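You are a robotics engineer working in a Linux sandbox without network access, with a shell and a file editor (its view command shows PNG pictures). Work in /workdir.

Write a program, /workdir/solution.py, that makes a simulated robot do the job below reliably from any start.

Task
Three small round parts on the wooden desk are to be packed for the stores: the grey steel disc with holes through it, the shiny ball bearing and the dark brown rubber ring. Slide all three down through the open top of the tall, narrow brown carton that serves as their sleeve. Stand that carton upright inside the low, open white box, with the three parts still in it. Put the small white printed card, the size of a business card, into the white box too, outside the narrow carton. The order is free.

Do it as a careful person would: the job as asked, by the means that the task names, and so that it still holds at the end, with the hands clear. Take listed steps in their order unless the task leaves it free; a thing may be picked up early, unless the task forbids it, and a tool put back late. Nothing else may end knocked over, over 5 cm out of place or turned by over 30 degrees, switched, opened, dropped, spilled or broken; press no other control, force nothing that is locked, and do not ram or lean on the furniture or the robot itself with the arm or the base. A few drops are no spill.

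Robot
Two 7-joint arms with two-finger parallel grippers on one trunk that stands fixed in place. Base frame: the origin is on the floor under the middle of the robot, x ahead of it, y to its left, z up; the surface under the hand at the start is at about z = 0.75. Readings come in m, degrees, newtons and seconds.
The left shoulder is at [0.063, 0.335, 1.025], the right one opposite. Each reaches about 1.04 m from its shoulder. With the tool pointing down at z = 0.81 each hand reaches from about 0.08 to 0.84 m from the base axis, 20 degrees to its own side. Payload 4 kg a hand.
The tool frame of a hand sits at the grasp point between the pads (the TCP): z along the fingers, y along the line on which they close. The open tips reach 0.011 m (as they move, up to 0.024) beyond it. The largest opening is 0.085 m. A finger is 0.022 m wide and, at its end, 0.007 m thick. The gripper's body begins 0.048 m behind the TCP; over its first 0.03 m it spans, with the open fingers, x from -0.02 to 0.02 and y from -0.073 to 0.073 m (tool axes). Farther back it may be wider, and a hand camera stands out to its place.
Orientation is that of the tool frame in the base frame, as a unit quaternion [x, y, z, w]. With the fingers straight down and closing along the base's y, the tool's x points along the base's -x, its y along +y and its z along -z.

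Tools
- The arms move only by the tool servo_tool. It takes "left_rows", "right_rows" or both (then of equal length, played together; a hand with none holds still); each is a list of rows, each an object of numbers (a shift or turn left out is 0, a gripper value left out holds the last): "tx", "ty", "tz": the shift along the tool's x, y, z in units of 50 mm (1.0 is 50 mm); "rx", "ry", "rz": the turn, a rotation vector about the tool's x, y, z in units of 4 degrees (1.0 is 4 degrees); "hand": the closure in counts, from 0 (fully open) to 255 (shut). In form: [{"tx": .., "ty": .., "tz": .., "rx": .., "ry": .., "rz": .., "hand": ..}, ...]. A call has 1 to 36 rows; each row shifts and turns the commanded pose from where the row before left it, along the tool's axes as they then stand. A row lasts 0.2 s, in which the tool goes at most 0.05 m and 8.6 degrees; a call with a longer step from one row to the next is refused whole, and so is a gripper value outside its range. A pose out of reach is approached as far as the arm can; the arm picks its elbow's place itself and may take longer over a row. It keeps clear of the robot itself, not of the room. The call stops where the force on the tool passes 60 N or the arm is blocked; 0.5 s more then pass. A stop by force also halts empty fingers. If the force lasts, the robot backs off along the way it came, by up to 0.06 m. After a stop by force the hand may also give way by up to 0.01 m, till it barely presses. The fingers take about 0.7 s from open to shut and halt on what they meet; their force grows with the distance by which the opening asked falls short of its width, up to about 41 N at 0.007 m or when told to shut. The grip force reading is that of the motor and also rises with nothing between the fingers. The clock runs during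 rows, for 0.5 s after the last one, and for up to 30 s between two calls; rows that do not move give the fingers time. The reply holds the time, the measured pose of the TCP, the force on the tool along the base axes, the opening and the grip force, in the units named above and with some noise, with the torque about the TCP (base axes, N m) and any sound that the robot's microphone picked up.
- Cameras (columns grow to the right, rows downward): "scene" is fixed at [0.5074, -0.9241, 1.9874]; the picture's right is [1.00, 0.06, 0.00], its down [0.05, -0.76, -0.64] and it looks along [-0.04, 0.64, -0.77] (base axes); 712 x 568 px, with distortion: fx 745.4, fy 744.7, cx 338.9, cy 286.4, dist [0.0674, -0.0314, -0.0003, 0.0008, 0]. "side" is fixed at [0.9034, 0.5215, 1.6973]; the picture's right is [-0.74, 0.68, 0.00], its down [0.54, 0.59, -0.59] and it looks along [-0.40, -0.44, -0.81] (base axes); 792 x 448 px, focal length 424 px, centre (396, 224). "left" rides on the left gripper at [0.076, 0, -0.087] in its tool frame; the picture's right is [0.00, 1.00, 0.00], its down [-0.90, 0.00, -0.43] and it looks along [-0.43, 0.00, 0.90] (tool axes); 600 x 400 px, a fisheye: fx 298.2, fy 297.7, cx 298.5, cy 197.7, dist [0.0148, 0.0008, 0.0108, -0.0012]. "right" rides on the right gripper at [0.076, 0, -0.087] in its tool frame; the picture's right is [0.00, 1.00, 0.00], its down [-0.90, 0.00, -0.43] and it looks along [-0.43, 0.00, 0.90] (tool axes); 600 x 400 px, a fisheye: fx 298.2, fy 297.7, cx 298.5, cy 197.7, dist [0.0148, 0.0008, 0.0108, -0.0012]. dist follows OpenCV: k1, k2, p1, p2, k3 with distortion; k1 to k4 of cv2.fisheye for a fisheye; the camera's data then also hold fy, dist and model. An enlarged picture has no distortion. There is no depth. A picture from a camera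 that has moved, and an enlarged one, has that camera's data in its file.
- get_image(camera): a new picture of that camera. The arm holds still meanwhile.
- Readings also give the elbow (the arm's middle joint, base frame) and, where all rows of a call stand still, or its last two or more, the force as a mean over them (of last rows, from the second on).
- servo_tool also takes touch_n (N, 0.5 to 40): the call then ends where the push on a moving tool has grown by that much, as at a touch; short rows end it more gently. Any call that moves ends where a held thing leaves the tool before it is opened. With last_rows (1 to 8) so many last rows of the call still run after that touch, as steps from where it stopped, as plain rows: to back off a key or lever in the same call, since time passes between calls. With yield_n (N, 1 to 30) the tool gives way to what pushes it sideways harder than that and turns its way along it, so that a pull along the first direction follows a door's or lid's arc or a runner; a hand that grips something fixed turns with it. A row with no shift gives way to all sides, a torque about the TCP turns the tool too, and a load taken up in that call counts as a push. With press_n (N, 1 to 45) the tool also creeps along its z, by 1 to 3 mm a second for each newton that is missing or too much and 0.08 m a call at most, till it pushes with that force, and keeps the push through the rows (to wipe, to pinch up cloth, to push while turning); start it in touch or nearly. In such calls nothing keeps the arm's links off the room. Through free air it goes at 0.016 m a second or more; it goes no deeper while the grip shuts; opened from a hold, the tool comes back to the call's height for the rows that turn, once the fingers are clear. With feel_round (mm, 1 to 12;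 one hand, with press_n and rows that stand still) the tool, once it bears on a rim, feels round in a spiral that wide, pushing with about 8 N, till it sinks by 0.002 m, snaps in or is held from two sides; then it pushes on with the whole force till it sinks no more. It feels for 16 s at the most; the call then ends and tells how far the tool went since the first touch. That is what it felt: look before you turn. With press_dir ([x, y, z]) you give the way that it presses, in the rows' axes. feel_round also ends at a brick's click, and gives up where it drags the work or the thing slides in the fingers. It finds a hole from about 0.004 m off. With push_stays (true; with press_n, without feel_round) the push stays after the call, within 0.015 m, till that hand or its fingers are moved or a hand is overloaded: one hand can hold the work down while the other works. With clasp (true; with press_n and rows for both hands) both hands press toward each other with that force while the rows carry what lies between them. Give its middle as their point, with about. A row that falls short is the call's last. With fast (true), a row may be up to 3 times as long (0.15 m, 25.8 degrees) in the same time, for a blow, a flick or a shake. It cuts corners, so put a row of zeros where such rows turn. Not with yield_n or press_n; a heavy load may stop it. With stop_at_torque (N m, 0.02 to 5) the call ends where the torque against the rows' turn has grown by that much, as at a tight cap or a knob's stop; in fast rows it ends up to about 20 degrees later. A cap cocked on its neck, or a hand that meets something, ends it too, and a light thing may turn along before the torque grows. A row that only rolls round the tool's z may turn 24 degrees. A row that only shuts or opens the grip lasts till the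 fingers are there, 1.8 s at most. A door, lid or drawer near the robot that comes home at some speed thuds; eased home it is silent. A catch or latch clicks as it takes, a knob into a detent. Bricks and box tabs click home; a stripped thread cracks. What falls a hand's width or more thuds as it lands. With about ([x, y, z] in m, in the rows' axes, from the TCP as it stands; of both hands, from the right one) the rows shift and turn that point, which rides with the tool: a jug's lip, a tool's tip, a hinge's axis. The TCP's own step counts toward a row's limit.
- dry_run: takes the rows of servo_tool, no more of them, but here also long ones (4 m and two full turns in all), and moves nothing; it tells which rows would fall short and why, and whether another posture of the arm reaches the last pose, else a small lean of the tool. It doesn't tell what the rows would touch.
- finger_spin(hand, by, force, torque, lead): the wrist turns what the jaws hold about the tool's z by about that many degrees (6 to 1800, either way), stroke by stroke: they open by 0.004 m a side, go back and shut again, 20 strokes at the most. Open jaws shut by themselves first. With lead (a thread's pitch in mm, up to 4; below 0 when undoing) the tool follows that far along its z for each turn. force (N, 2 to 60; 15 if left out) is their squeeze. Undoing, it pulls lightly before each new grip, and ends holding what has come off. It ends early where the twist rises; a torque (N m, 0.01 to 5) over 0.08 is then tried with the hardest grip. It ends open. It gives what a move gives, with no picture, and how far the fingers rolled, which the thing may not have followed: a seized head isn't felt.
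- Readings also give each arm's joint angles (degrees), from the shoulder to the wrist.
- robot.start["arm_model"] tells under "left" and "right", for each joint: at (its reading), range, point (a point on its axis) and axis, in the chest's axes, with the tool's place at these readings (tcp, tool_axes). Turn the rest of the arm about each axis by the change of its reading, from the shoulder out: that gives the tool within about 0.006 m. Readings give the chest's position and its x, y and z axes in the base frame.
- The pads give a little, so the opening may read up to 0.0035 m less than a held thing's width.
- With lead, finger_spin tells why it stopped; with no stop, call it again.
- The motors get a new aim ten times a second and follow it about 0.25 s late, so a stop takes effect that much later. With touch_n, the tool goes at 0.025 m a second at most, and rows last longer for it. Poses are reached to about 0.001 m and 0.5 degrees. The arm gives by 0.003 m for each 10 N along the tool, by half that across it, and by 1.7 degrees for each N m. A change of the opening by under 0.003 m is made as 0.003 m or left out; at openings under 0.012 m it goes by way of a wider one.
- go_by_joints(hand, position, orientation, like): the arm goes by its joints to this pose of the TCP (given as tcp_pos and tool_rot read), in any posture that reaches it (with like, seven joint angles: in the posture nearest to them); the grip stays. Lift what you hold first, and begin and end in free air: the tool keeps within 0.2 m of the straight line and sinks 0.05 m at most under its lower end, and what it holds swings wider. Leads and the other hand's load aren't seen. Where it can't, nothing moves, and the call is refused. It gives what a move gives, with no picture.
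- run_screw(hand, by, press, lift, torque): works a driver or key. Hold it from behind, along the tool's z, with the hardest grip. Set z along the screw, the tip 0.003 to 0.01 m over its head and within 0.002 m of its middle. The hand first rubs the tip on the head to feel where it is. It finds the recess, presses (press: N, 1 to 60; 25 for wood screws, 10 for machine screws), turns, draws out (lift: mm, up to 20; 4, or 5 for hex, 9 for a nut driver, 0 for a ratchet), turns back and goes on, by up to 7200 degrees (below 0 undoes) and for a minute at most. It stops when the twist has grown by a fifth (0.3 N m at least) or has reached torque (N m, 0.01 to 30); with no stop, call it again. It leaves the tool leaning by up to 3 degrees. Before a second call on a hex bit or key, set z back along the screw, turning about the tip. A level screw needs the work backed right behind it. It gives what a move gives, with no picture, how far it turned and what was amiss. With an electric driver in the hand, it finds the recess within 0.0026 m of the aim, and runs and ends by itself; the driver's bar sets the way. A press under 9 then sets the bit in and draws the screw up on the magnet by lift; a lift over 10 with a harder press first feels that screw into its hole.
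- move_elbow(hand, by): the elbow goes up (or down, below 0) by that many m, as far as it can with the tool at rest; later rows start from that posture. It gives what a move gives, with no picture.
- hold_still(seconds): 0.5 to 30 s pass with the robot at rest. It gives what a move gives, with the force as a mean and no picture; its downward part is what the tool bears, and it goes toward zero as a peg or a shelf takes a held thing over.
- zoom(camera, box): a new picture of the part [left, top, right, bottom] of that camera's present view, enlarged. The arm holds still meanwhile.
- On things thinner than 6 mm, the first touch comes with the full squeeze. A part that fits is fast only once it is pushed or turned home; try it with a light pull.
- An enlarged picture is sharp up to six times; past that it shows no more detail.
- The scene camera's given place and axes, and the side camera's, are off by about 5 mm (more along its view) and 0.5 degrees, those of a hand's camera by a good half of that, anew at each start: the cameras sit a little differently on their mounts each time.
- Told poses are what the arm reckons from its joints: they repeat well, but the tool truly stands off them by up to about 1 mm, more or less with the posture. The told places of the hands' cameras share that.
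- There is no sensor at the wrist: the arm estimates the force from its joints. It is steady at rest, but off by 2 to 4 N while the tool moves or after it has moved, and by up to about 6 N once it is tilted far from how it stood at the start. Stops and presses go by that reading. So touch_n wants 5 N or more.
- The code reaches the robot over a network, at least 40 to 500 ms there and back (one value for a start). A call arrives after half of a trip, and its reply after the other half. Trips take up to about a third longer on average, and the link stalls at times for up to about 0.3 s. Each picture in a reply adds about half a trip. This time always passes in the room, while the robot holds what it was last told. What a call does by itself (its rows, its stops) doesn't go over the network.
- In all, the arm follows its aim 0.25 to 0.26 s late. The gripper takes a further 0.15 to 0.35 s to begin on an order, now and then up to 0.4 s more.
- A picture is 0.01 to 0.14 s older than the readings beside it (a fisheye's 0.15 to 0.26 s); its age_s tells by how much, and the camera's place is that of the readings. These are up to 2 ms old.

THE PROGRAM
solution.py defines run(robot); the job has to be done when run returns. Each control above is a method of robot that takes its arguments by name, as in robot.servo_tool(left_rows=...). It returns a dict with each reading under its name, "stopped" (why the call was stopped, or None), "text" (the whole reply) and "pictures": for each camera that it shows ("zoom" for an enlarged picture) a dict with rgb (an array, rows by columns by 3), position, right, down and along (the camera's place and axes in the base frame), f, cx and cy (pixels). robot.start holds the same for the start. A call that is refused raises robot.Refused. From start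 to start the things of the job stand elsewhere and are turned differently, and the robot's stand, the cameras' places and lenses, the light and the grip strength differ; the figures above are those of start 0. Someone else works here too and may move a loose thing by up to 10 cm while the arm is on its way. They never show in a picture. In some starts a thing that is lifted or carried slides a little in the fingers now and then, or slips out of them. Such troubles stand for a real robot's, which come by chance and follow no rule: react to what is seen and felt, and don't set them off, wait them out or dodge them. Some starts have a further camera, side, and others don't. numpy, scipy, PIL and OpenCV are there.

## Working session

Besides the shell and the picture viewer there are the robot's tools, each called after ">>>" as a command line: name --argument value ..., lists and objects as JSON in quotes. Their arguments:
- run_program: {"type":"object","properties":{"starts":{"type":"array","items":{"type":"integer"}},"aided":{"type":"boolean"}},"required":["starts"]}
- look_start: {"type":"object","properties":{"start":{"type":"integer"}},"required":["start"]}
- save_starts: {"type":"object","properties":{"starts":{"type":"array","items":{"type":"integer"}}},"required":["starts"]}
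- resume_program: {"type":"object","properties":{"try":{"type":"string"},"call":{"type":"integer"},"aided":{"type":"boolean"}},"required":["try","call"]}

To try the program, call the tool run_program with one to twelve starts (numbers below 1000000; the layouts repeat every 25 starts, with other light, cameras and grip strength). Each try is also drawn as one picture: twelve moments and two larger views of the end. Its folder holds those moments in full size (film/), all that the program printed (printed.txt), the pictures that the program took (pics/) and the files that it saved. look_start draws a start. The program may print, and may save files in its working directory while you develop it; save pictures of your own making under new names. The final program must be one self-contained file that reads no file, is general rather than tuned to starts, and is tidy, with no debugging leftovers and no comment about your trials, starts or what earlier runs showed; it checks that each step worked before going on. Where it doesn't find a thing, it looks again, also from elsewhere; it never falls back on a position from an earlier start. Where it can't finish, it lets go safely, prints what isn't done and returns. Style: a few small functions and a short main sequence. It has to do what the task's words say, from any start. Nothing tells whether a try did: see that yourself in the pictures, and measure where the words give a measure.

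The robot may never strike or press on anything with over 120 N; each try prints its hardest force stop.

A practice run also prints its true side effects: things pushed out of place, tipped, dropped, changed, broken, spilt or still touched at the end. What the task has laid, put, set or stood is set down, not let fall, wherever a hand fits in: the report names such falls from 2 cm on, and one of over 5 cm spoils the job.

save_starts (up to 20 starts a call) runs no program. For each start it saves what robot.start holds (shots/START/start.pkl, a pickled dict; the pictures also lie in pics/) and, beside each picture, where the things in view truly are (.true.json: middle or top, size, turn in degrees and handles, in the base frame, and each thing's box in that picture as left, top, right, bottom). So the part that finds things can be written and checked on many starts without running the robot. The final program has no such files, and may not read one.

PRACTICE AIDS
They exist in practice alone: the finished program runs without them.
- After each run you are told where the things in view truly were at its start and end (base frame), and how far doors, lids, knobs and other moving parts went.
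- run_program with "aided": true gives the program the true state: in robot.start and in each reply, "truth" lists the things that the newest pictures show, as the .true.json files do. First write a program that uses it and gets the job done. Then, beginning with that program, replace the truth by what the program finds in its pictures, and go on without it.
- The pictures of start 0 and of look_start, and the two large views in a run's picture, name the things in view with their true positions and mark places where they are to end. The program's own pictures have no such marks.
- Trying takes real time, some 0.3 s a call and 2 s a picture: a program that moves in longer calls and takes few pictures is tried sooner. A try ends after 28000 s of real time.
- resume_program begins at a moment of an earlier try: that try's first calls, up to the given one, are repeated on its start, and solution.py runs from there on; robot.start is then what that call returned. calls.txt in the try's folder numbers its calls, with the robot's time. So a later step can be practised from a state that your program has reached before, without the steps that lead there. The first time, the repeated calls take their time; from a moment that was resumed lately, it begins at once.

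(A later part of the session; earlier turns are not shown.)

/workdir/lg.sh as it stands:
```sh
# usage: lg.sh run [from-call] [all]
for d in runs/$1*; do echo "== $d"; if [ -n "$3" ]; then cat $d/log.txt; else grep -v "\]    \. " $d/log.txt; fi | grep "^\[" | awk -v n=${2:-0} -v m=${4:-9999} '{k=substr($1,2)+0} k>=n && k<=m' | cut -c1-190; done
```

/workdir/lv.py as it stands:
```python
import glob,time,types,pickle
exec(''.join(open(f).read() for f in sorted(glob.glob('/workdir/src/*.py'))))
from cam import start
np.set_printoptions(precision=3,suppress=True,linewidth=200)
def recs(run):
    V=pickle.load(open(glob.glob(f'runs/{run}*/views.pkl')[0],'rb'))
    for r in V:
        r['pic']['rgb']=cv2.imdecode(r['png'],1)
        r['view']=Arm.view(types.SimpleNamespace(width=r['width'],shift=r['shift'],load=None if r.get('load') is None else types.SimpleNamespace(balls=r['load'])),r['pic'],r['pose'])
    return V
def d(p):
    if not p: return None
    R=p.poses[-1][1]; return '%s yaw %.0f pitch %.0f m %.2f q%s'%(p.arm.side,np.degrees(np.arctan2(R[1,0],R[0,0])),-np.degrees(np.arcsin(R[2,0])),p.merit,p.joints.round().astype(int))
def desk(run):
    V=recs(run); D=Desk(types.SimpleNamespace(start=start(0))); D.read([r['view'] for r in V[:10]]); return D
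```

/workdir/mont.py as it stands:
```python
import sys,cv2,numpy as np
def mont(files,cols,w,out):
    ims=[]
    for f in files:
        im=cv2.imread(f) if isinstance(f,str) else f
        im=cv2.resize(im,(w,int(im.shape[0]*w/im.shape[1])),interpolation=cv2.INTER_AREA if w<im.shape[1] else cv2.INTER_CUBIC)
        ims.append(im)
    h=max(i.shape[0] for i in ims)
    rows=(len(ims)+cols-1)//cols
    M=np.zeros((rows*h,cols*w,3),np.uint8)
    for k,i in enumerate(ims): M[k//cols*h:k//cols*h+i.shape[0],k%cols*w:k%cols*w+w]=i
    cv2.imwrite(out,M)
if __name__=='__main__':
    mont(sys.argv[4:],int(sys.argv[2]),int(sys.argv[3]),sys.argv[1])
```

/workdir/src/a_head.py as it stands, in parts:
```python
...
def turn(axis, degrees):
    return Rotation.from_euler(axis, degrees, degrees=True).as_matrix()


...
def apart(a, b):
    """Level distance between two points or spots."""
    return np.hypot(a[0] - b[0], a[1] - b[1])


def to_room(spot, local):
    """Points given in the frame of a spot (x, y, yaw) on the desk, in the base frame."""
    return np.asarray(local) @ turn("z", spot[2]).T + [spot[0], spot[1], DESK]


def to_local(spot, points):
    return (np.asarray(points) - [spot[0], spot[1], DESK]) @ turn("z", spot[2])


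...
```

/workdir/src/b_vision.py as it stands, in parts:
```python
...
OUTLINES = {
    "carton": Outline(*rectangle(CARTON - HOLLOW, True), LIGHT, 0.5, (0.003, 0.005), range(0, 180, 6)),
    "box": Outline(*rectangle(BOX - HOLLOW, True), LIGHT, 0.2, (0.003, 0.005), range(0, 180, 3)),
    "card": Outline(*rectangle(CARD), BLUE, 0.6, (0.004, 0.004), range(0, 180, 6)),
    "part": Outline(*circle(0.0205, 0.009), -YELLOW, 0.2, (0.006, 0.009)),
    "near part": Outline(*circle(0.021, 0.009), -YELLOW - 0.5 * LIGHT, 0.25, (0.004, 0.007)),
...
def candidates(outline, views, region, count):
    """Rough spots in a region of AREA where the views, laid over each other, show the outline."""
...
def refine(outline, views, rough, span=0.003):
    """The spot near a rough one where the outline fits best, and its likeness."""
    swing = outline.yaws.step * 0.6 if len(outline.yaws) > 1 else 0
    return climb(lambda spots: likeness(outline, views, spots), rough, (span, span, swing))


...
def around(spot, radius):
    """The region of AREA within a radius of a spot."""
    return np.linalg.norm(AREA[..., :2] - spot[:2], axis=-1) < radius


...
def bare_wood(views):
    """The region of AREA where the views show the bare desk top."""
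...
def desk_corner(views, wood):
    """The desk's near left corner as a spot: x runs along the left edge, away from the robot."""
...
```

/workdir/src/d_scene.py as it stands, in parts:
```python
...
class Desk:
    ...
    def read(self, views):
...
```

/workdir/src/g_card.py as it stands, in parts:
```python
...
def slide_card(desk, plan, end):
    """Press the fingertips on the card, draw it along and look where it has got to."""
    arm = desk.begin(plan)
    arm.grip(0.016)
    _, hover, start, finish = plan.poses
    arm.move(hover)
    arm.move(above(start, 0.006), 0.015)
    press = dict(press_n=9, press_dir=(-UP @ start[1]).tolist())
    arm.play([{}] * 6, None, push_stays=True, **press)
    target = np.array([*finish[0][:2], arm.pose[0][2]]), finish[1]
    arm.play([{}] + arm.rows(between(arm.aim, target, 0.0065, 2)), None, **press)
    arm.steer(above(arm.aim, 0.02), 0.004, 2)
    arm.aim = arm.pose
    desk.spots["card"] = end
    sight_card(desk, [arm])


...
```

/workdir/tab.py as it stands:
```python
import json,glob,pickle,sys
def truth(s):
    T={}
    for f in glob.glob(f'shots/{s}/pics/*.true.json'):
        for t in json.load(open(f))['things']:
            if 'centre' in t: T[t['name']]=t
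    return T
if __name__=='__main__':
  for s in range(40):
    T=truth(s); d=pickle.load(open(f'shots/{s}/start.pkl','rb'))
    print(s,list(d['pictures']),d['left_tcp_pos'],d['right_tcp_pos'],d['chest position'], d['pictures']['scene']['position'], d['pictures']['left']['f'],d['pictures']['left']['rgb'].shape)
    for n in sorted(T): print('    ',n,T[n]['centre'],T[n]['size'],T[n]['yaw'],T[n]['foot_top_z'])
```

```bash
cd /workdir && bash lg.sh 012_start50 66 a 71 | cut -c1-150; for r in "44 49" "113 118" "286 290" "391 396"; do set -- $r; bash lg.sh 012_start53 $1 a $2| cut -c1-150; done; bash lg.sh 012_start53 397 "" 441
```

```text
== runs/012_start50
[66 111s]    . servo right 3 [0.4755, 0.1371, 0.8007] f [-3.4, -0.5, -0.5] w 0.0644 0.1 q [ 43  58   0  59 -11  66 -69] 
[67 113s]    . servo right 7 [0.4755, 0.1369, 0.7761] f [-1.1, 0.7, 1.7] w 0.0644 0.0 q [ 43  60   0  60 -11  64 -68] 
[68 115s]    . servo right 1 [0.475, 0.1364, 0.7767] f [-3.1, -0.1, 1.4] w 0.0304 0.1 q [ 44  60   0  60 -11  64 -68] 
[69 116s]    . servo right 4 [0.4729, 0.137, 0.786] f [-0.4, 1.5, 0.8] w 0.0328 2.2 q [ 44  59   0  59 -11  65 -69] 
[69 116s] STOPPED stopped in row 1 (right hand): the held thing left the tool; the commanded pose is now the measured one
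[69 116s]       TRUTH oil seal [0.463, 0.141, 0.762] yaw -140.0 tilt 0  in right tool [-6.2  1.3 25.5]
[69 116s] SETBACK the right hand did not arrive: stopped in row 1 (right hand): the held thing left the tool; the commanded pose is now the measured o
[70 119s]    . servo right 12 [0.425, 0.0898, 1.1204] f [0.1, 0.6, -1.5] w 0.0355 2.6 q [ 44  39   1  38 -10 106 -76] 
[70 119s]       TRUTH oil seal [0.416, 0.094, 1.095] yaw -138.0 tilt 0  in right tool [-5.3  0.8 26.7]
[70 119s] > survey
[71 125s]    . go_by right 0 [0.3501, -0.65, 1.1498] f [-0.4, 1.3, 0.3] w 0.0355 2.3 q [-49   9   1  78  -4  83  21] 
[71 125s]       TRUTH oil seal [0.349, -0.649, 1.122] yaw -137.0 tilt 20  in right tool [-6.2 -0.2 27.1]
== runs/012_start53
[44 80s]    . servo left 1 [0.7657, 0.2117, 0.7756] f [-0.1, 0.5, 1.7] w 0.0364 3.7 q [   3   60   -1   62  -18   44 -127] 
[45 82s]    . servo left 4 [0.7718, 0.2057, 0.8316] f [0.2, 0.0, -1.3] w 0.036 3.5 q [   4   57   -1   58  -16   51 -131] 
[45 82s]       TRUTH oil seal [0.781, 0.196, 0.81] yaw -177.0 tilt 1  in left tool [-5.2 -0.4 24.9]
[45 82s] > insert_part
[46 85s]    . servo left 10 [0.7178, 0.2103, 1.1195] f [1.5, 0.3, -0.5] w 0.036 3.2 q [   5   41    3   36  -15   88 -140] 
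[46 85s]       TRUTH oil seal [0.727, 0.201, 1.098] yaw -179.0 tilt 1  in left tool [-4.9 -0.1 24.7]
[46 85s] REFUSED go_by_joints it found no way there; nothing moved [  51.   30.    0.   81.   66.   64. -101.]
[47 87s]    . go_by left 0 [0.6697, 0.1704, 1.1202] f [0.3, -0.4, -0.3] w 0.036 3.1 q [  31   36    9   49   20   83 -113] 
[47 87s]       TRUTH oil seal [0.679, 0.173, 1.096] yaw 142.0 tilt 45  in left tool [-5.4 -0.1 25.5]
[48 90s]    . go_by left 0 [0.6528, 0.1088, 1.1165] f [-0.3, 1.5, 1.8] w 0.0348 0.0 q [ 42  34   2  64  46  76 -98] thud, thud
[48 90s] HEARD thud, thud
[48 90s] STOPPED stopped (left hand): the held thing left the tool; the commanded pose is now the measured one
[48 90s]       TRUTH narrow carton [0.78, 0.09, 0.837] yaw -146.0 tilt 5 
[48 90s]       TRUTH oil seal [0.71, 0.083, 0.766] yaw 177.0 tilt 9 
[48 90s] SETBACK the left arm was stopped: stopped (left hand): the held thing left the tool; the commanded pose is now the measured one
[48 90s] > survey
[49 96s]    . go_by left 0 [0.3498, 0.6499, 1.1502] f [0.8, 0.1, -1.3] w 0.0348 0.0 q [-50   9   1  78  -4  83  21] 
[49 96s]       TRUTH narrow carton [0.773, 0.085, 0.835] yaw -146.0 tilt 0 
[49 96s]       TRUTH oil seal [0.704, 0.084, 0.754] yaw 159.0 tilt 0 
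== runs/012_start53
[113 209s] FIND near part 1 [0.697 0.081 0.   ] 0.73 
[114 211s]    . servo left 3 [0.6904, 0.0795, 0.801] f [0.5, 1.4, 0.3] w 0.064 0.1 q [ 36  52   9  81  31  29 109] 
[115 213s]    . servo left 7 [0.6905, 0.0796, 0.7759] f [0.5, -0.5, 0.8] w 0.064 0.0 q [ 36  55  10  82  31  27 107] 
[116 214s]    . servo left 1 [0.6909, 0.0792, 0.779] f [0.9, -0.1, 3.0] w 0.0341 3.1 q [ 36  54  10  82  32  26 107] 
[116 214s]       TRUTH oil seal [0.707, 0.083, 0.754] yaw 161.0 tilt 1  in left tool [-1.6 -0.3 29.9]
[117 215s]    . servo left 4 [0.695, 0.0808, 0.8079] f [-0.1, 0.3, -2.1] w 0.0341 3.0 q [ 35  52   8  80  31  30 109] 
[117 215s] STOPPED stopped in row 3 (left hand): the held thing left the tool; the commanded pose is now the measured one
[117 215s]       TRUTH oil seal [0.711, 0.085, 0.783] yaw 162.0 tilt 0  in left tool [-1.8  0.  29.8]
[117 215s] SETBACK the left hand did not arrive: stopped in row 3 (left hand): the held thing left the tool; the commanded pose is now the measured on
[118 218s]    . servo left 11 [0.6951, 0.0806, 1.119] f [2.1, 0.3, -1.4] w 0.0341 2.7 q [ 30  37  -2  49  23  74 132] 
[118 218s]       TRUTH oil seal [0.711, 0.085, 1.094] yaw 162.0 tilt 0  in left tool [-1.8  0.3 29.9]
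[118 218s] > survey
== runs/012_start53
[286 522s]    . servo left 2 [0.4863, 0.5558, 0.7661] f [2.9, 1.4, -0.5] w 0.0008 28.3 q [-80  93 -36  69 -32  82  51] 
[286 522s]       TRUTH supplier card [0.506, 0.511, 0.766] yaw 34.0 tilt 0  in left tool [-8.1 -0.  48.3]
[287 524s]    . servo left 5 [0.522, 0.5015, 0.831] f [2.5, 2.1, -1.8] w 0.0008 28.0 q [-79  86 -41  82 -37  72  51] 
[287 524s]       TRUTH supplier card [0.541, 0.456, 0.831] yaw 33.0 tilt 0  in left tool [-9.   0.1 48.5]
[287 524s] > hand_over
[288 526s]    . servo left 10 [0.5217, 0.5016, 1.1202] f [2.7, 1.4, -0.6] w 0.0008 28.4 q [-84  56 -53  88 -48  78  29] 
[288 526s]       TRUTH supplier card [0.541, 0.456, 1.12] yaw 34.0 tilt 0  in left tool [-8.8 -0.2 48.7]
[288 526s] REFUSED go_by_joints it found no way there; nothing moved [   3.   25.    0.  130.   45.  -72. -107.]
[289 530s]    . go_by left 0 [0.5873, 0.4726, 1.0844] f [2.0, 0.7, -1.1] w 0.0 28.6 q [-68  22 -45  96 -29  43  -6] thud
[289 530s] HEARD thud
[289 530s] STOPPED stopped (left hand): the held thing left the tool; the commanded pose is now the measured one
[289 530s]       TRUTH supplier card [0.744, 0.456, 0.75] yaw 105.0 tilt 180 
[289 530s] SETBACK the left arm was stopped: stopped (left hand): the held thing left the tool; the commanded pose is now the measured one
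[290 531s]    . servo left 2 [0.5868, 0.4735, 1.1191] f [2.3, 1.6, -1.5] w 0.0 29.1 q [-68  20 -44  92 -29  49  -9] 
[290 531s] > survey
== runs/012_start53
[391 733s]    . servo left 5 [0.523, 0.4998, 0.8313] f [2.8, 1.1, 0.0] w 0.0008 28.4 q [-79  86 -41  83 -37  71  52] 
[391 733s]       TRUTH supplier card [0.543, 0.454, 0.831] yaw 33.0 tilt 180  in left tool [-8.7 -0.3 49.2]
[391 733s] > hand_over
[392 735s]    . servo left 10 [0.5229, 0.4995, 1.1198] f [3.3, 2.7, -1.0] w 0.0008 28.5 q [-84  55 -53  89 -49  77  30] 
[392 735s]       TRUTH supplier card [0.543, 0.454, 1.12] yaw 33.0 tilt 180  in left tool [-8.5  0.3 49. ]
[392 735s] REFUSED go_by_joints it found no way there; nothing moved [   3.   25.    0.  130.   45.  -72. -107.]
[393 740s]    . go_by left 0 [0.6339, 0.4821, 1.1205] f [1.8, 1.5, 0.0] w 0.0008 28.4 q [-43  19 -28  82  -7  49 -43] 
[393 740s]       TRUTH supplier card [0.659, 0.471, 1.079] yaw 68.0 tilt 123  in left tool [-8.6  0.5 49. ]
[394 743s]    . go_by left 0 [0.6989, 0.4667, 1.0913] f [0.5, 0.4, -1.1] w 0.0 29.3 q [-45  25 -36  91  -5  24 -52] thud
[394 743s] HEARD thud
[394 743s] STOPPED stopped (left hand): the held thing left the tool; the commanded pose is now the measured one
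[394 743s]       TRUTH supplier card [0.823, 0.529, 0.75] yaw -17.0 tilt 180 
[394 743s] SETBACK the left arm was stopped: stopped (left hand): the held thing left the tool; the commanded pose is now the measured one
[395 744s]    . servo left 1 [0.6985, 0.4672, 1.1207] f [1.6, 2.0, -1.1] w 0.0 28.7 q [-45  23 -35  87  -6  29 -52] 
[395 744s] > survey
[396 748s]    . go_by left 0 [0.3496, 0.6501, 1.1504] f [0.4, -0.8, -2.2] w 0.0 29.5 q [-54   9  -4  78  -3  83  20] 
== runs/012_start53
[429 786s] FIND box 10 [ 0.674 -0.211 77.1  ] 0.88 err  box [-0.   0.9] 0.1
[429 786s] FIND carton 10 [0.681 0.026 2.025] 0.85 err rton [0.9 0.5] 0.0
[429 786s] FIND card 10 [  0.822   0.529 162.562] 0.69 err card [-1.4  0. ] -0.4
[429 786s] FIND part 10 
[434 804s] FIND card 1 [  0.822   0.529 163.125] 0.73 err card [-0.6  0.2] 0.1
[434 804s] > slide_card
[439 814s] STOPPED stopped in row 5 (left hand): the arm was blocked (hand on something outside); the commanded pose is now the measured one
[439 814s] SETBACK the left hand did not arrive: stopped in row 5 (left hand): the arm was blocked (hand on something outside); the commanded pose is now the measured one
[440 817s] SETBACK the left hand did not arrive: it fell short
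[440 817s] > survey
```

```bash
cd /workdir && cat > miss.py <<'E'
from lv import *
import re,sys,os
from mont import mont
pat=sys.argv[2]; IM=[]; mx=int(sys.argv[3]) if len(sys.argv)>3 else 2
for dd in sorted(glob.glob('runs/'+sys.argv[1]+'*')):
    run=os.path.basename(dd); calls=[int(m) for m in re.findall(r'^\[(\d+) \d+s\] FIND (?:%s) 1 $'%pat,open(dd+'/log.txt').read(),re.M)][:mx]
    if not calls: continue
    for r in recs(run):
        if r['call'] in calls:
            im=r['pic']['rgb'][...,::-1].copy(); m=np.isnan(r['view'].colour[...,0]); im[m]=im[m]*0.7+[70,0,0]
            cv2.putText(im,'%s %d'%(run,r['call']),(40,25),0,0.7,(0,255,0),2); IM.append(im)
print(len(IM)); mont(IM[:12],3,500,'v/a.jpg')
E
python3 miss.py 012 "near part|box|carton"
```

```text
10
```

View /workdir/v/a.jpg

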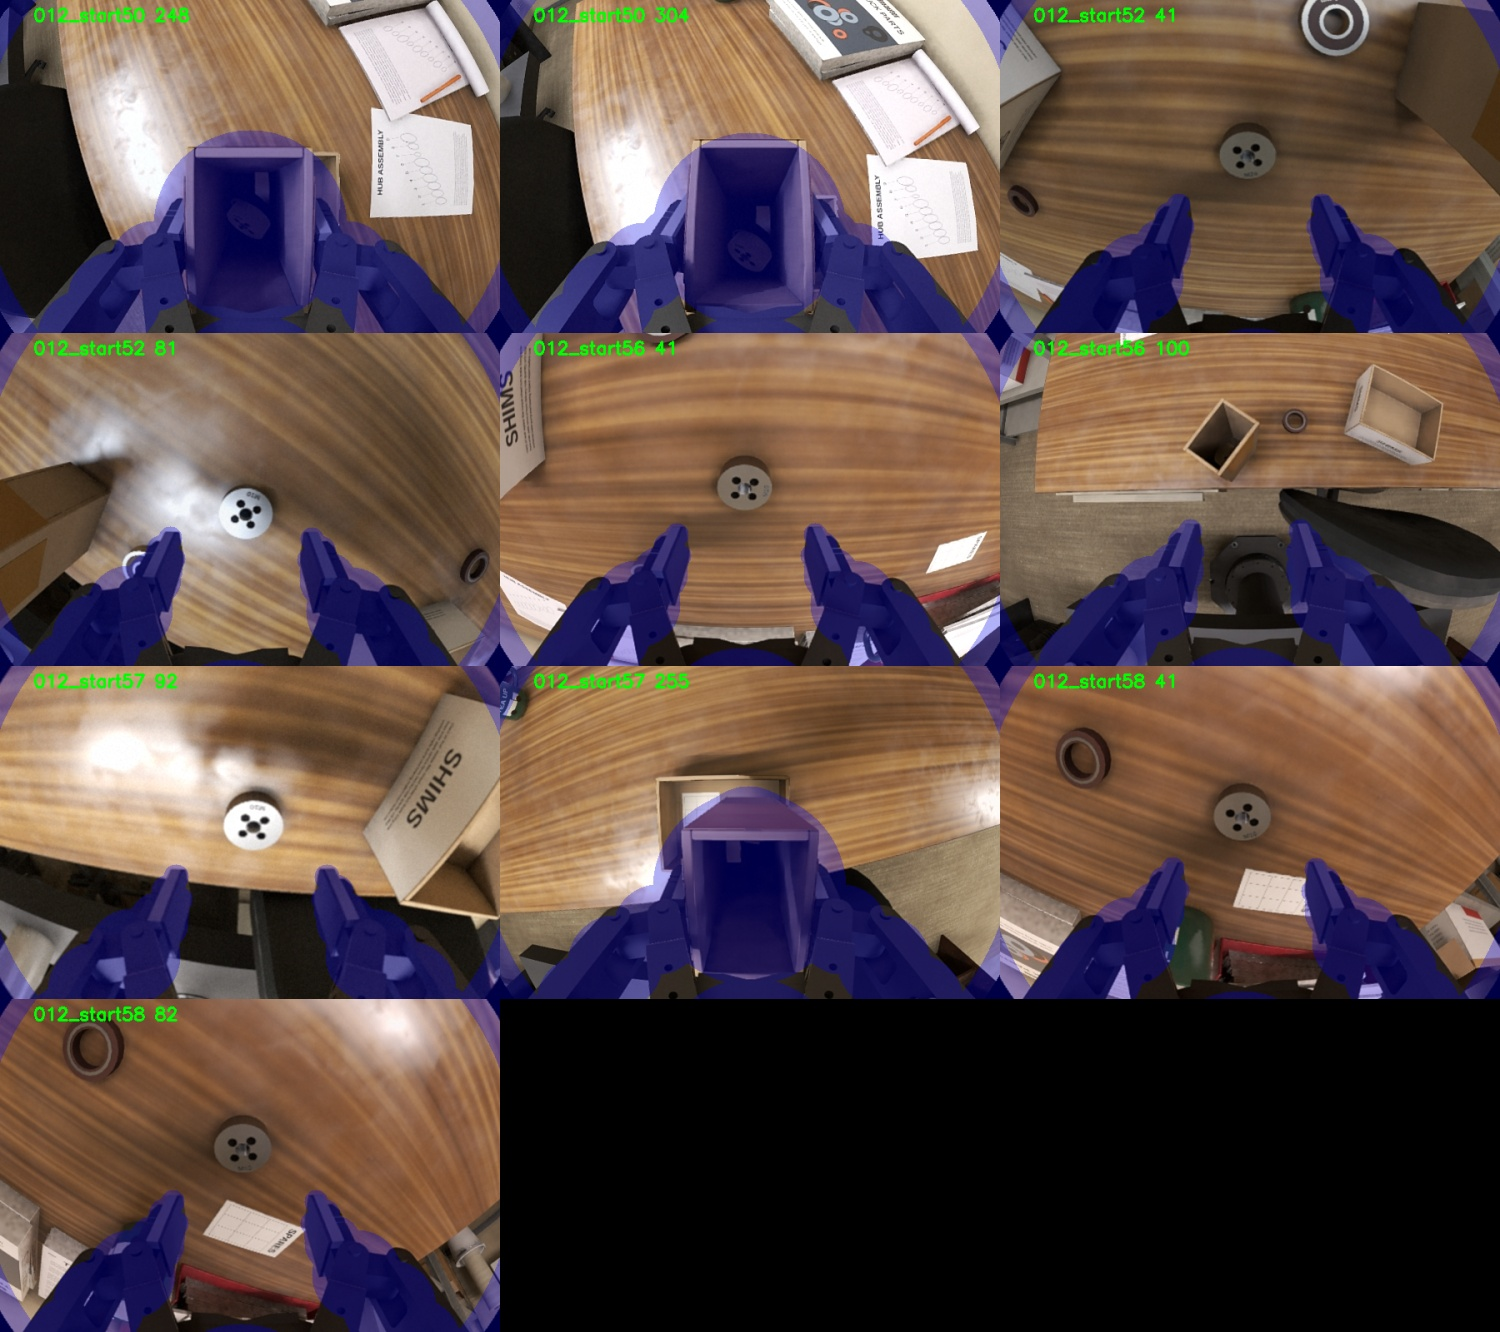

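```bash
cd /workdir && bash lg.sh 012_start55 186 a 198 | cut -c1-150;  bash lg.sh 012_start55 290 a 297 | cut -c1-150; bash lg.sh 012_start55 | grep -A2 "pinch_card" | tail -3; bash lg.sh 012_start52 | grep "FIND box"; bash lg.sh 012_start56 90 "" 151 | grep -E "carton|die|bear"; cat > t10.py <<'E'
from lv import *
from mont import mont
IM=[]
V=recs('012_start52')
S=[r for r in V if 82<r['call']<=116]
t=S[-1]['truth']['small white box']; sp=np.array([*t['centre'][:2],t['yaw']])
print([round(refine(OUTLINES['box'],[r['view']],sp)[1],2) for r in S]); print([((refine(OUTLINES['box'],[r['view']],sp)[0]-sp)*[1000,1000,1]).round(1) for r in S]); print(candidates(OUTLINES['box'],[r['view'] for r in S],around(sp,.5),8))
IM+=[S[i]['pic']['rgb'][...,::-1] for i in (6,8,9)]
for run in ('012_start50','012_start53','012_start54'):
    for r in recs(run):
        if 'insert_part' in r['stack'] and r['load'] is not None and r['truth']['oil seal']['centre'][2]>0.9: IM.append(r['pic']['rgb'][150:350,150:450,::-1]); break
mont(IM,3,500,'v/a.jpg')
E
python3 t10.py
```

```text
== runs/012_start55
[186 354s]    . servo right 12 [0.4862, 0.2213, 1.1201] f [-0.5, 0.7, -0.2] w 0.0156 0.0 q [ 60  43   1  34  15  84 -38] 
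[187 356s]    . go_by right 0 [0.4296, 0.2131, 1.1203] f [-0.9, -0.2, -0.8] w 0.0156 0.2 q [ 66  43   1  34  22  92 -63] 
[188 359s]    . servo right 9 [0.471, 0.3099, 0.8792] f [-1.3, 0.8, -1.3] w 0.0156 0.0 q [ 67  67   2  29  21  75 -70] 
[190 360s] FIND card 1 [ 0.537  0.33  20.25 ] 0.87 err card [-0.  1.] 0.2
[190 360s] > pinch_card
[191 363s]    . servo right 9 [0.4291, 0.2129, 1.1204] f [0.0, -0.9, 0.2] w 0.0156 0.0 q [ 67  43   2  35  21  91 -63] 
[192 369s]    . go_by right 0 [0.3496, -0.6504, 1.1506] f [-1.1, 1.3, -0.3] w 0.0156 0.1 q [-50   9   1  78  -4  84  21] 
[193 373s]    . go_by left 0 [0.5152, 0.4152, 1.1196] f [0.0, 2.2, -2.7] w 0.0852 0.0 q [-70  49 -39  90 -55  88  36] 
[194 374s]    . servo left 1 [0.5151, 0.4154, 1.1195] f [0.0, 2.2, -2.7] w 0.0252 0.0 q [-70  49 -39  90 -55  88  36] 
[195 377s]    . servo left 9 [0.5152, 0.4158, 0.8504] f [1.1, 1.1, -2.1] w 0.0252 0.0 q [-65  79 -30  86 -44  79  58] 
[196 379s]    . servo left 7 [0.5147, 0.4155, 0.7506] f [1.6, 3.1, -0.1] w 0.0252 0.2 q [-63  91 -28  76 -41  80  62] 
[197 382s]    . servo left 10 [0.5246, 0.3896, 0.7501] f [0.6, 3.7, -0.2] w 0.0252 0.1 q [-62  91 -29  78 -42  76  63] 
[197 382s] STOPPED stopped in row 10 (left hand): the force on the tool changed by as much as was asked; the commanded pose now lies on the row's line
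[198 383s]    . servo left 3 [0.5145, 0.4161, 0.7514] f [1.1, 3.0, -1.6] w 0.0252 0.2 q [-63  91 -28  76 -41  80  62] 
[198 383s] SETBACK the fingers missed the card
== runs/012_start55
[290 540s]    . servo right 9 [0.4489, 0.2606, 1.1197] f [-0.2, 0.0, -0.9] w 0.0156 0.1 q [ 62  43   0  35  13  81 -32] 
[291 546s]    . go_by right 0 [0.3496, -0.6503, 1.1501] f [-0.9, 0.6, 0.7] w 0.0156 0.0 q [-51   9   0  78  -4  83  21] 
[292 549s]    . go_by left 0 [0.508, 0.4135, 1.12] f [2.0, 2.4, -2.0] w 0.0252 0.0 q [-70  50 -40  90 -54  90  36] 
[293 550s]    . servo left 1 [0.5078, 0.413, 1.1203] f [1.8, 2.4, -2.1] w 0.0252 0.1 q [-70  50 -40  90 -54  90  36] 
[294 553s]    . servo left 9 [0.5083, 0.4121, 0.8505] f [1.2, 2.0, -1.8] w 0.0252 0.2 q [-65  79 -30  85 -43  81  58] 
[295 555s]    . servo left 7 [0.5081, 0.4119, 0.7505] f [1.2, 2.3, -1.2] w 0.0252 0.0 q [-63  91 -27  76 -40  81  61] 
[296 557s]    . servo left 10 [0.5162, 0.3906, 0.7508] f [1.5, 3.3, -1.3] w 0.0252 0.1 q [-61  91 -28  78 -41  78  62] 
[296 557s] STOPPED stopped in row 9 (left hand): the force on the tool changed by as much as was asked; the commanded pose now lies on the row's line,
[297 558s]    . servo left 3 [0.5069, 0.4122, 0.751] f [2.5, 0.4, -2.0] w 0.0252 0.1 q [-63  91 -27  76 -40  81  61] 
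[297 558s] SETBACK the fingers missed the card
[375 691s] > pinch_card
[385 716s]       TRUTH supplier card [0.539, 0.351, 0.766] yaw 26.0 tilt 0  in left tool [-8.7 -0.2 49.6]
[386 718s]       TRUTH supplier card [0.567, 0.291, 0.831] yaw 25.0 tilt 0  in left tool [-8.2  0.1 51. ]
[35 58s] FIND box 10 [ 0.491 -0.191 31.875] 0.82 err  box [-2.7  1.6] -0.1
[76 144s] FIND box 10 [ 0.492 -0.192 31.537] 0.81 err  box [-2.5  1.4] -0.5
[116 212s] FIND box 10 
[150 268s] FIND box 10 
[184 323s] FIND box 10 [ 0.491 -0.191 31.594] 0.82 err  box [-2.6  1.5] -0.4
[249 458s] FIND box 10 
[283 514s] FIND box 10 
[317 568s] FIND box 10 [ 0.491 -0.191 31.819] 0.81 err  box [-2.6  1.6] -0.2
[91 166s] FIND carton 1 [ 0.475  0.036 62.925] 0.91 err rton [-1.5  0.7] 1.9
[92 168s]       TRUTH threading die [0.474, 0.037, 0.967] yaw 165.0 tilt 80  in left tool [ 0.9  0.5 20.4]
[93 171s]       TRUTH threading die [0.474, 0.037, 0.937] yaw 165.0 tilt 80  in left tool [ 0.7  0.5 19.7]
[94 172s]       TRUTH threading die [0.488, 0.072, 0.774] yaw 134.0 tilt 113 
[94 172s]       TRUTH narrow carton [0.487, 0.064, 0.835] yaw 53.0 tilt 0  in left tool [-105.5    2.    26.5]
[100 186s] FIND carton 1 
[100 186s] SETBACK the carton is not where it was expected
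[135 232s] FIND carton 10 [ 0.489  0.063 52.763] 0.87 err rton [ 1.7 -1.3] -0.2
[150 268s] FIND carton 1 
[150 268s] SETBACK the carton is not where it was expected
[np.float64(0.51), np.float64(0.44), np.float64(0.0), np.float64(0.75), np.float64(0.65), np.float64(0.68), np.float64(0.79), np.float64(0.45), np.float64(0.82), np.float64(0.92)]
[array([0.8, 5.8, 0.2]), array([-0.4,  5.8,  2.2]), array([-5.8, -5.8, -3.5]), array([-0.6,  5.1, -0.1]), array([-1.8,  5.8, -0.1]), array([-4.1,  0.5,  0.1]), array([-2.4,  1.3,  0.5]), array([-3.3, -0.4, -0.1]), array([-2.1,  1.5,  0.3]), array([-2.7,  2.7,  0.4])]
[(np.float64(0.9740000000000008), np.float64(-0.15799999999999947), 81), (np.float64(0.9720000000000008), np.float64(-0.1799999999999995), 84), (np.float64(0.9820000000000008), np.float64(-0.10599999999999943), 81), (np.float64(0.4920000000000003), np.float64(-0.1899999999999995), 33), (np.float64(0.9680000000000007), np.float64(-0.0799999999999994), 171), (np.float64(0.5020000000000003), np.float64(-0.15999999999999948), 123), (np.float64(0.15800000000000006), np.float64(-0.5119999999999998), 45), (np.float64(0.27800000000000014), np.float64(0.12000000000000077), 90)]
```

View /workdir/v/a.jpg

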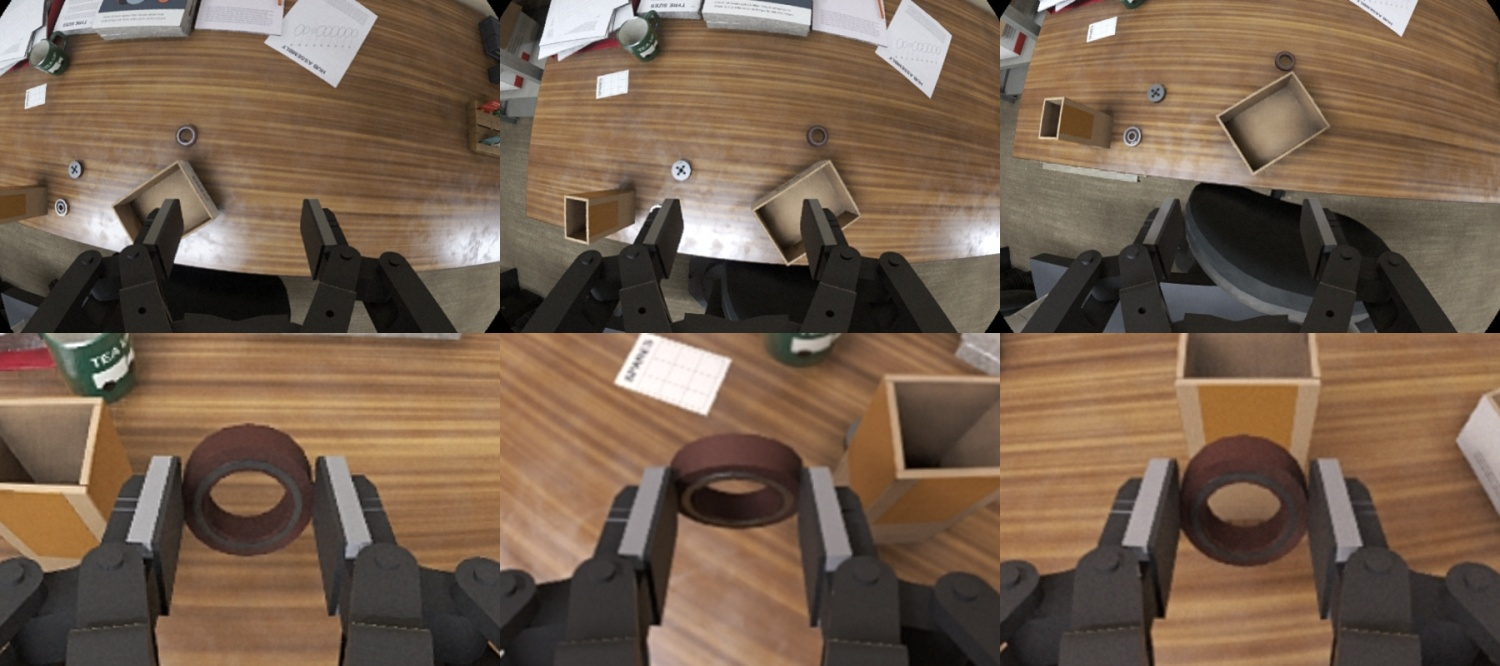

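```bash
cd /workdir && cat >> lv.py <<'E'
from tab import truth
def true_corner(s):
    c=truth(s%25)['supplier card']; yaw=c['yaw']-9.6
    return np.array([*(np.array(c['centre'])-turn('z',yaw)@[0.348,-0.255,0])[:2],yaw])
E
cat > t11.py <<'E'
from lv import *
from mont import mont
IM=[]
for s in (50,53,54,55,56,57):
    V=recs('012_start%d'%s); S=[r['view'] for r in V[:10]]; c=desk_corner(S,bare_wood(S)); T=true_corner(s)
    e=lambda c:np.r_[to_local(T,to_room(c,[0.085,0,0]))[:2]*1000-[85,0],c[2]-T[2]].round(1)
    print(s,e(c),end=' ')
    for r in V:
        if 'sight_card' in r['stack'] and apart(r['truth']['supplier card']['centre'],T)<0.17:
            c2,sc=refine(OUTLINES['corner'],[r['view']],T); print(r['side'][0],e(c2),round(sc,2),end=' '); last=r
    print(); IM.append(last['pic']['rgb'][...,::-1])
    if s==55:
        w=bare_wood(S); X=[np.uint8(w*255)[::-1,::-1,None].repeat(3,2),V[0]['pic']['rgb'][...,::-1],V[1]['pic']['rgb'][...,::-1]]
mont(IM+X,3,500,'v/a.jpg')
E
python3 t11.py
```

```text
50 [-3.  -3.7  0.7] l [-2.1 -2.3  0.7] 0.22 l [-0.9 -2.9  0.1] 0.22 l [ 0.9 -2.4 -0.3] 0.16 
53 [ 3.  -0.9 -0.4] l [ 1.2 -0.9 -0.1] 0.17 l [ 2.3 -0.8 -0.5] 0.18 l [ 4.2  2.7 -1.3] 0.02 l [ 0.9 -4.8  0.3] 0.15 l [ 4.5 -1.5 -0.9] 0.44 l [ 4.5  0.9 -0.8] 0.34 l [-3.5  0.9  1.7] 0.13 
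54 [ 0.  -7.8 -0. ] l [-1.6 -0.4  0.6] 0.19 l [-0.8 -0.2  0.4] 0.08 l [ 1.3 -0.2 -0.3] 0.1 
55 [-0.6 -0.5  0.3] r [ 1.5 -0.8 -0.3] 0.36 r [-5.4 -9.7 -2.3] 0.0 r [-5.3 -1.1 -1. ] 0.14 r [ 1.8 -1.  -0.7] 0.25 r [ 1.5 -0.7 -0.5] 0.33 r [ 5.5  0.3 -1.8] 0.29 r [-5.4 -9.7 -2.3] 0.0 r [-3.5  2.1 -2. ] 0.11 r [-3.4  1.  -1.9] 0.11 r [-2.  -0.1 -2. ] 0.17 r [ 0.4 -1.2 -0.1] 0.28 r [-4.1  6.3  1.7] 0.09 r [2.1 0.1 0.1] 0.1 r [ 0.5 -0.3 -0.4] 0.18 
56 [-4.7 -5.   0.3] l [ 0.1 -4.   0.3] 0.24 l [ 0.6 -3.3  0.3] 0.14 
57 [-0.5 -1.9 -0.2] l [ 5.2  0.3 -0.9] 0.45 l [-2.9 -1.4  1.7] -0.02 l [-1.7  3.   0.8] 0.03 
```

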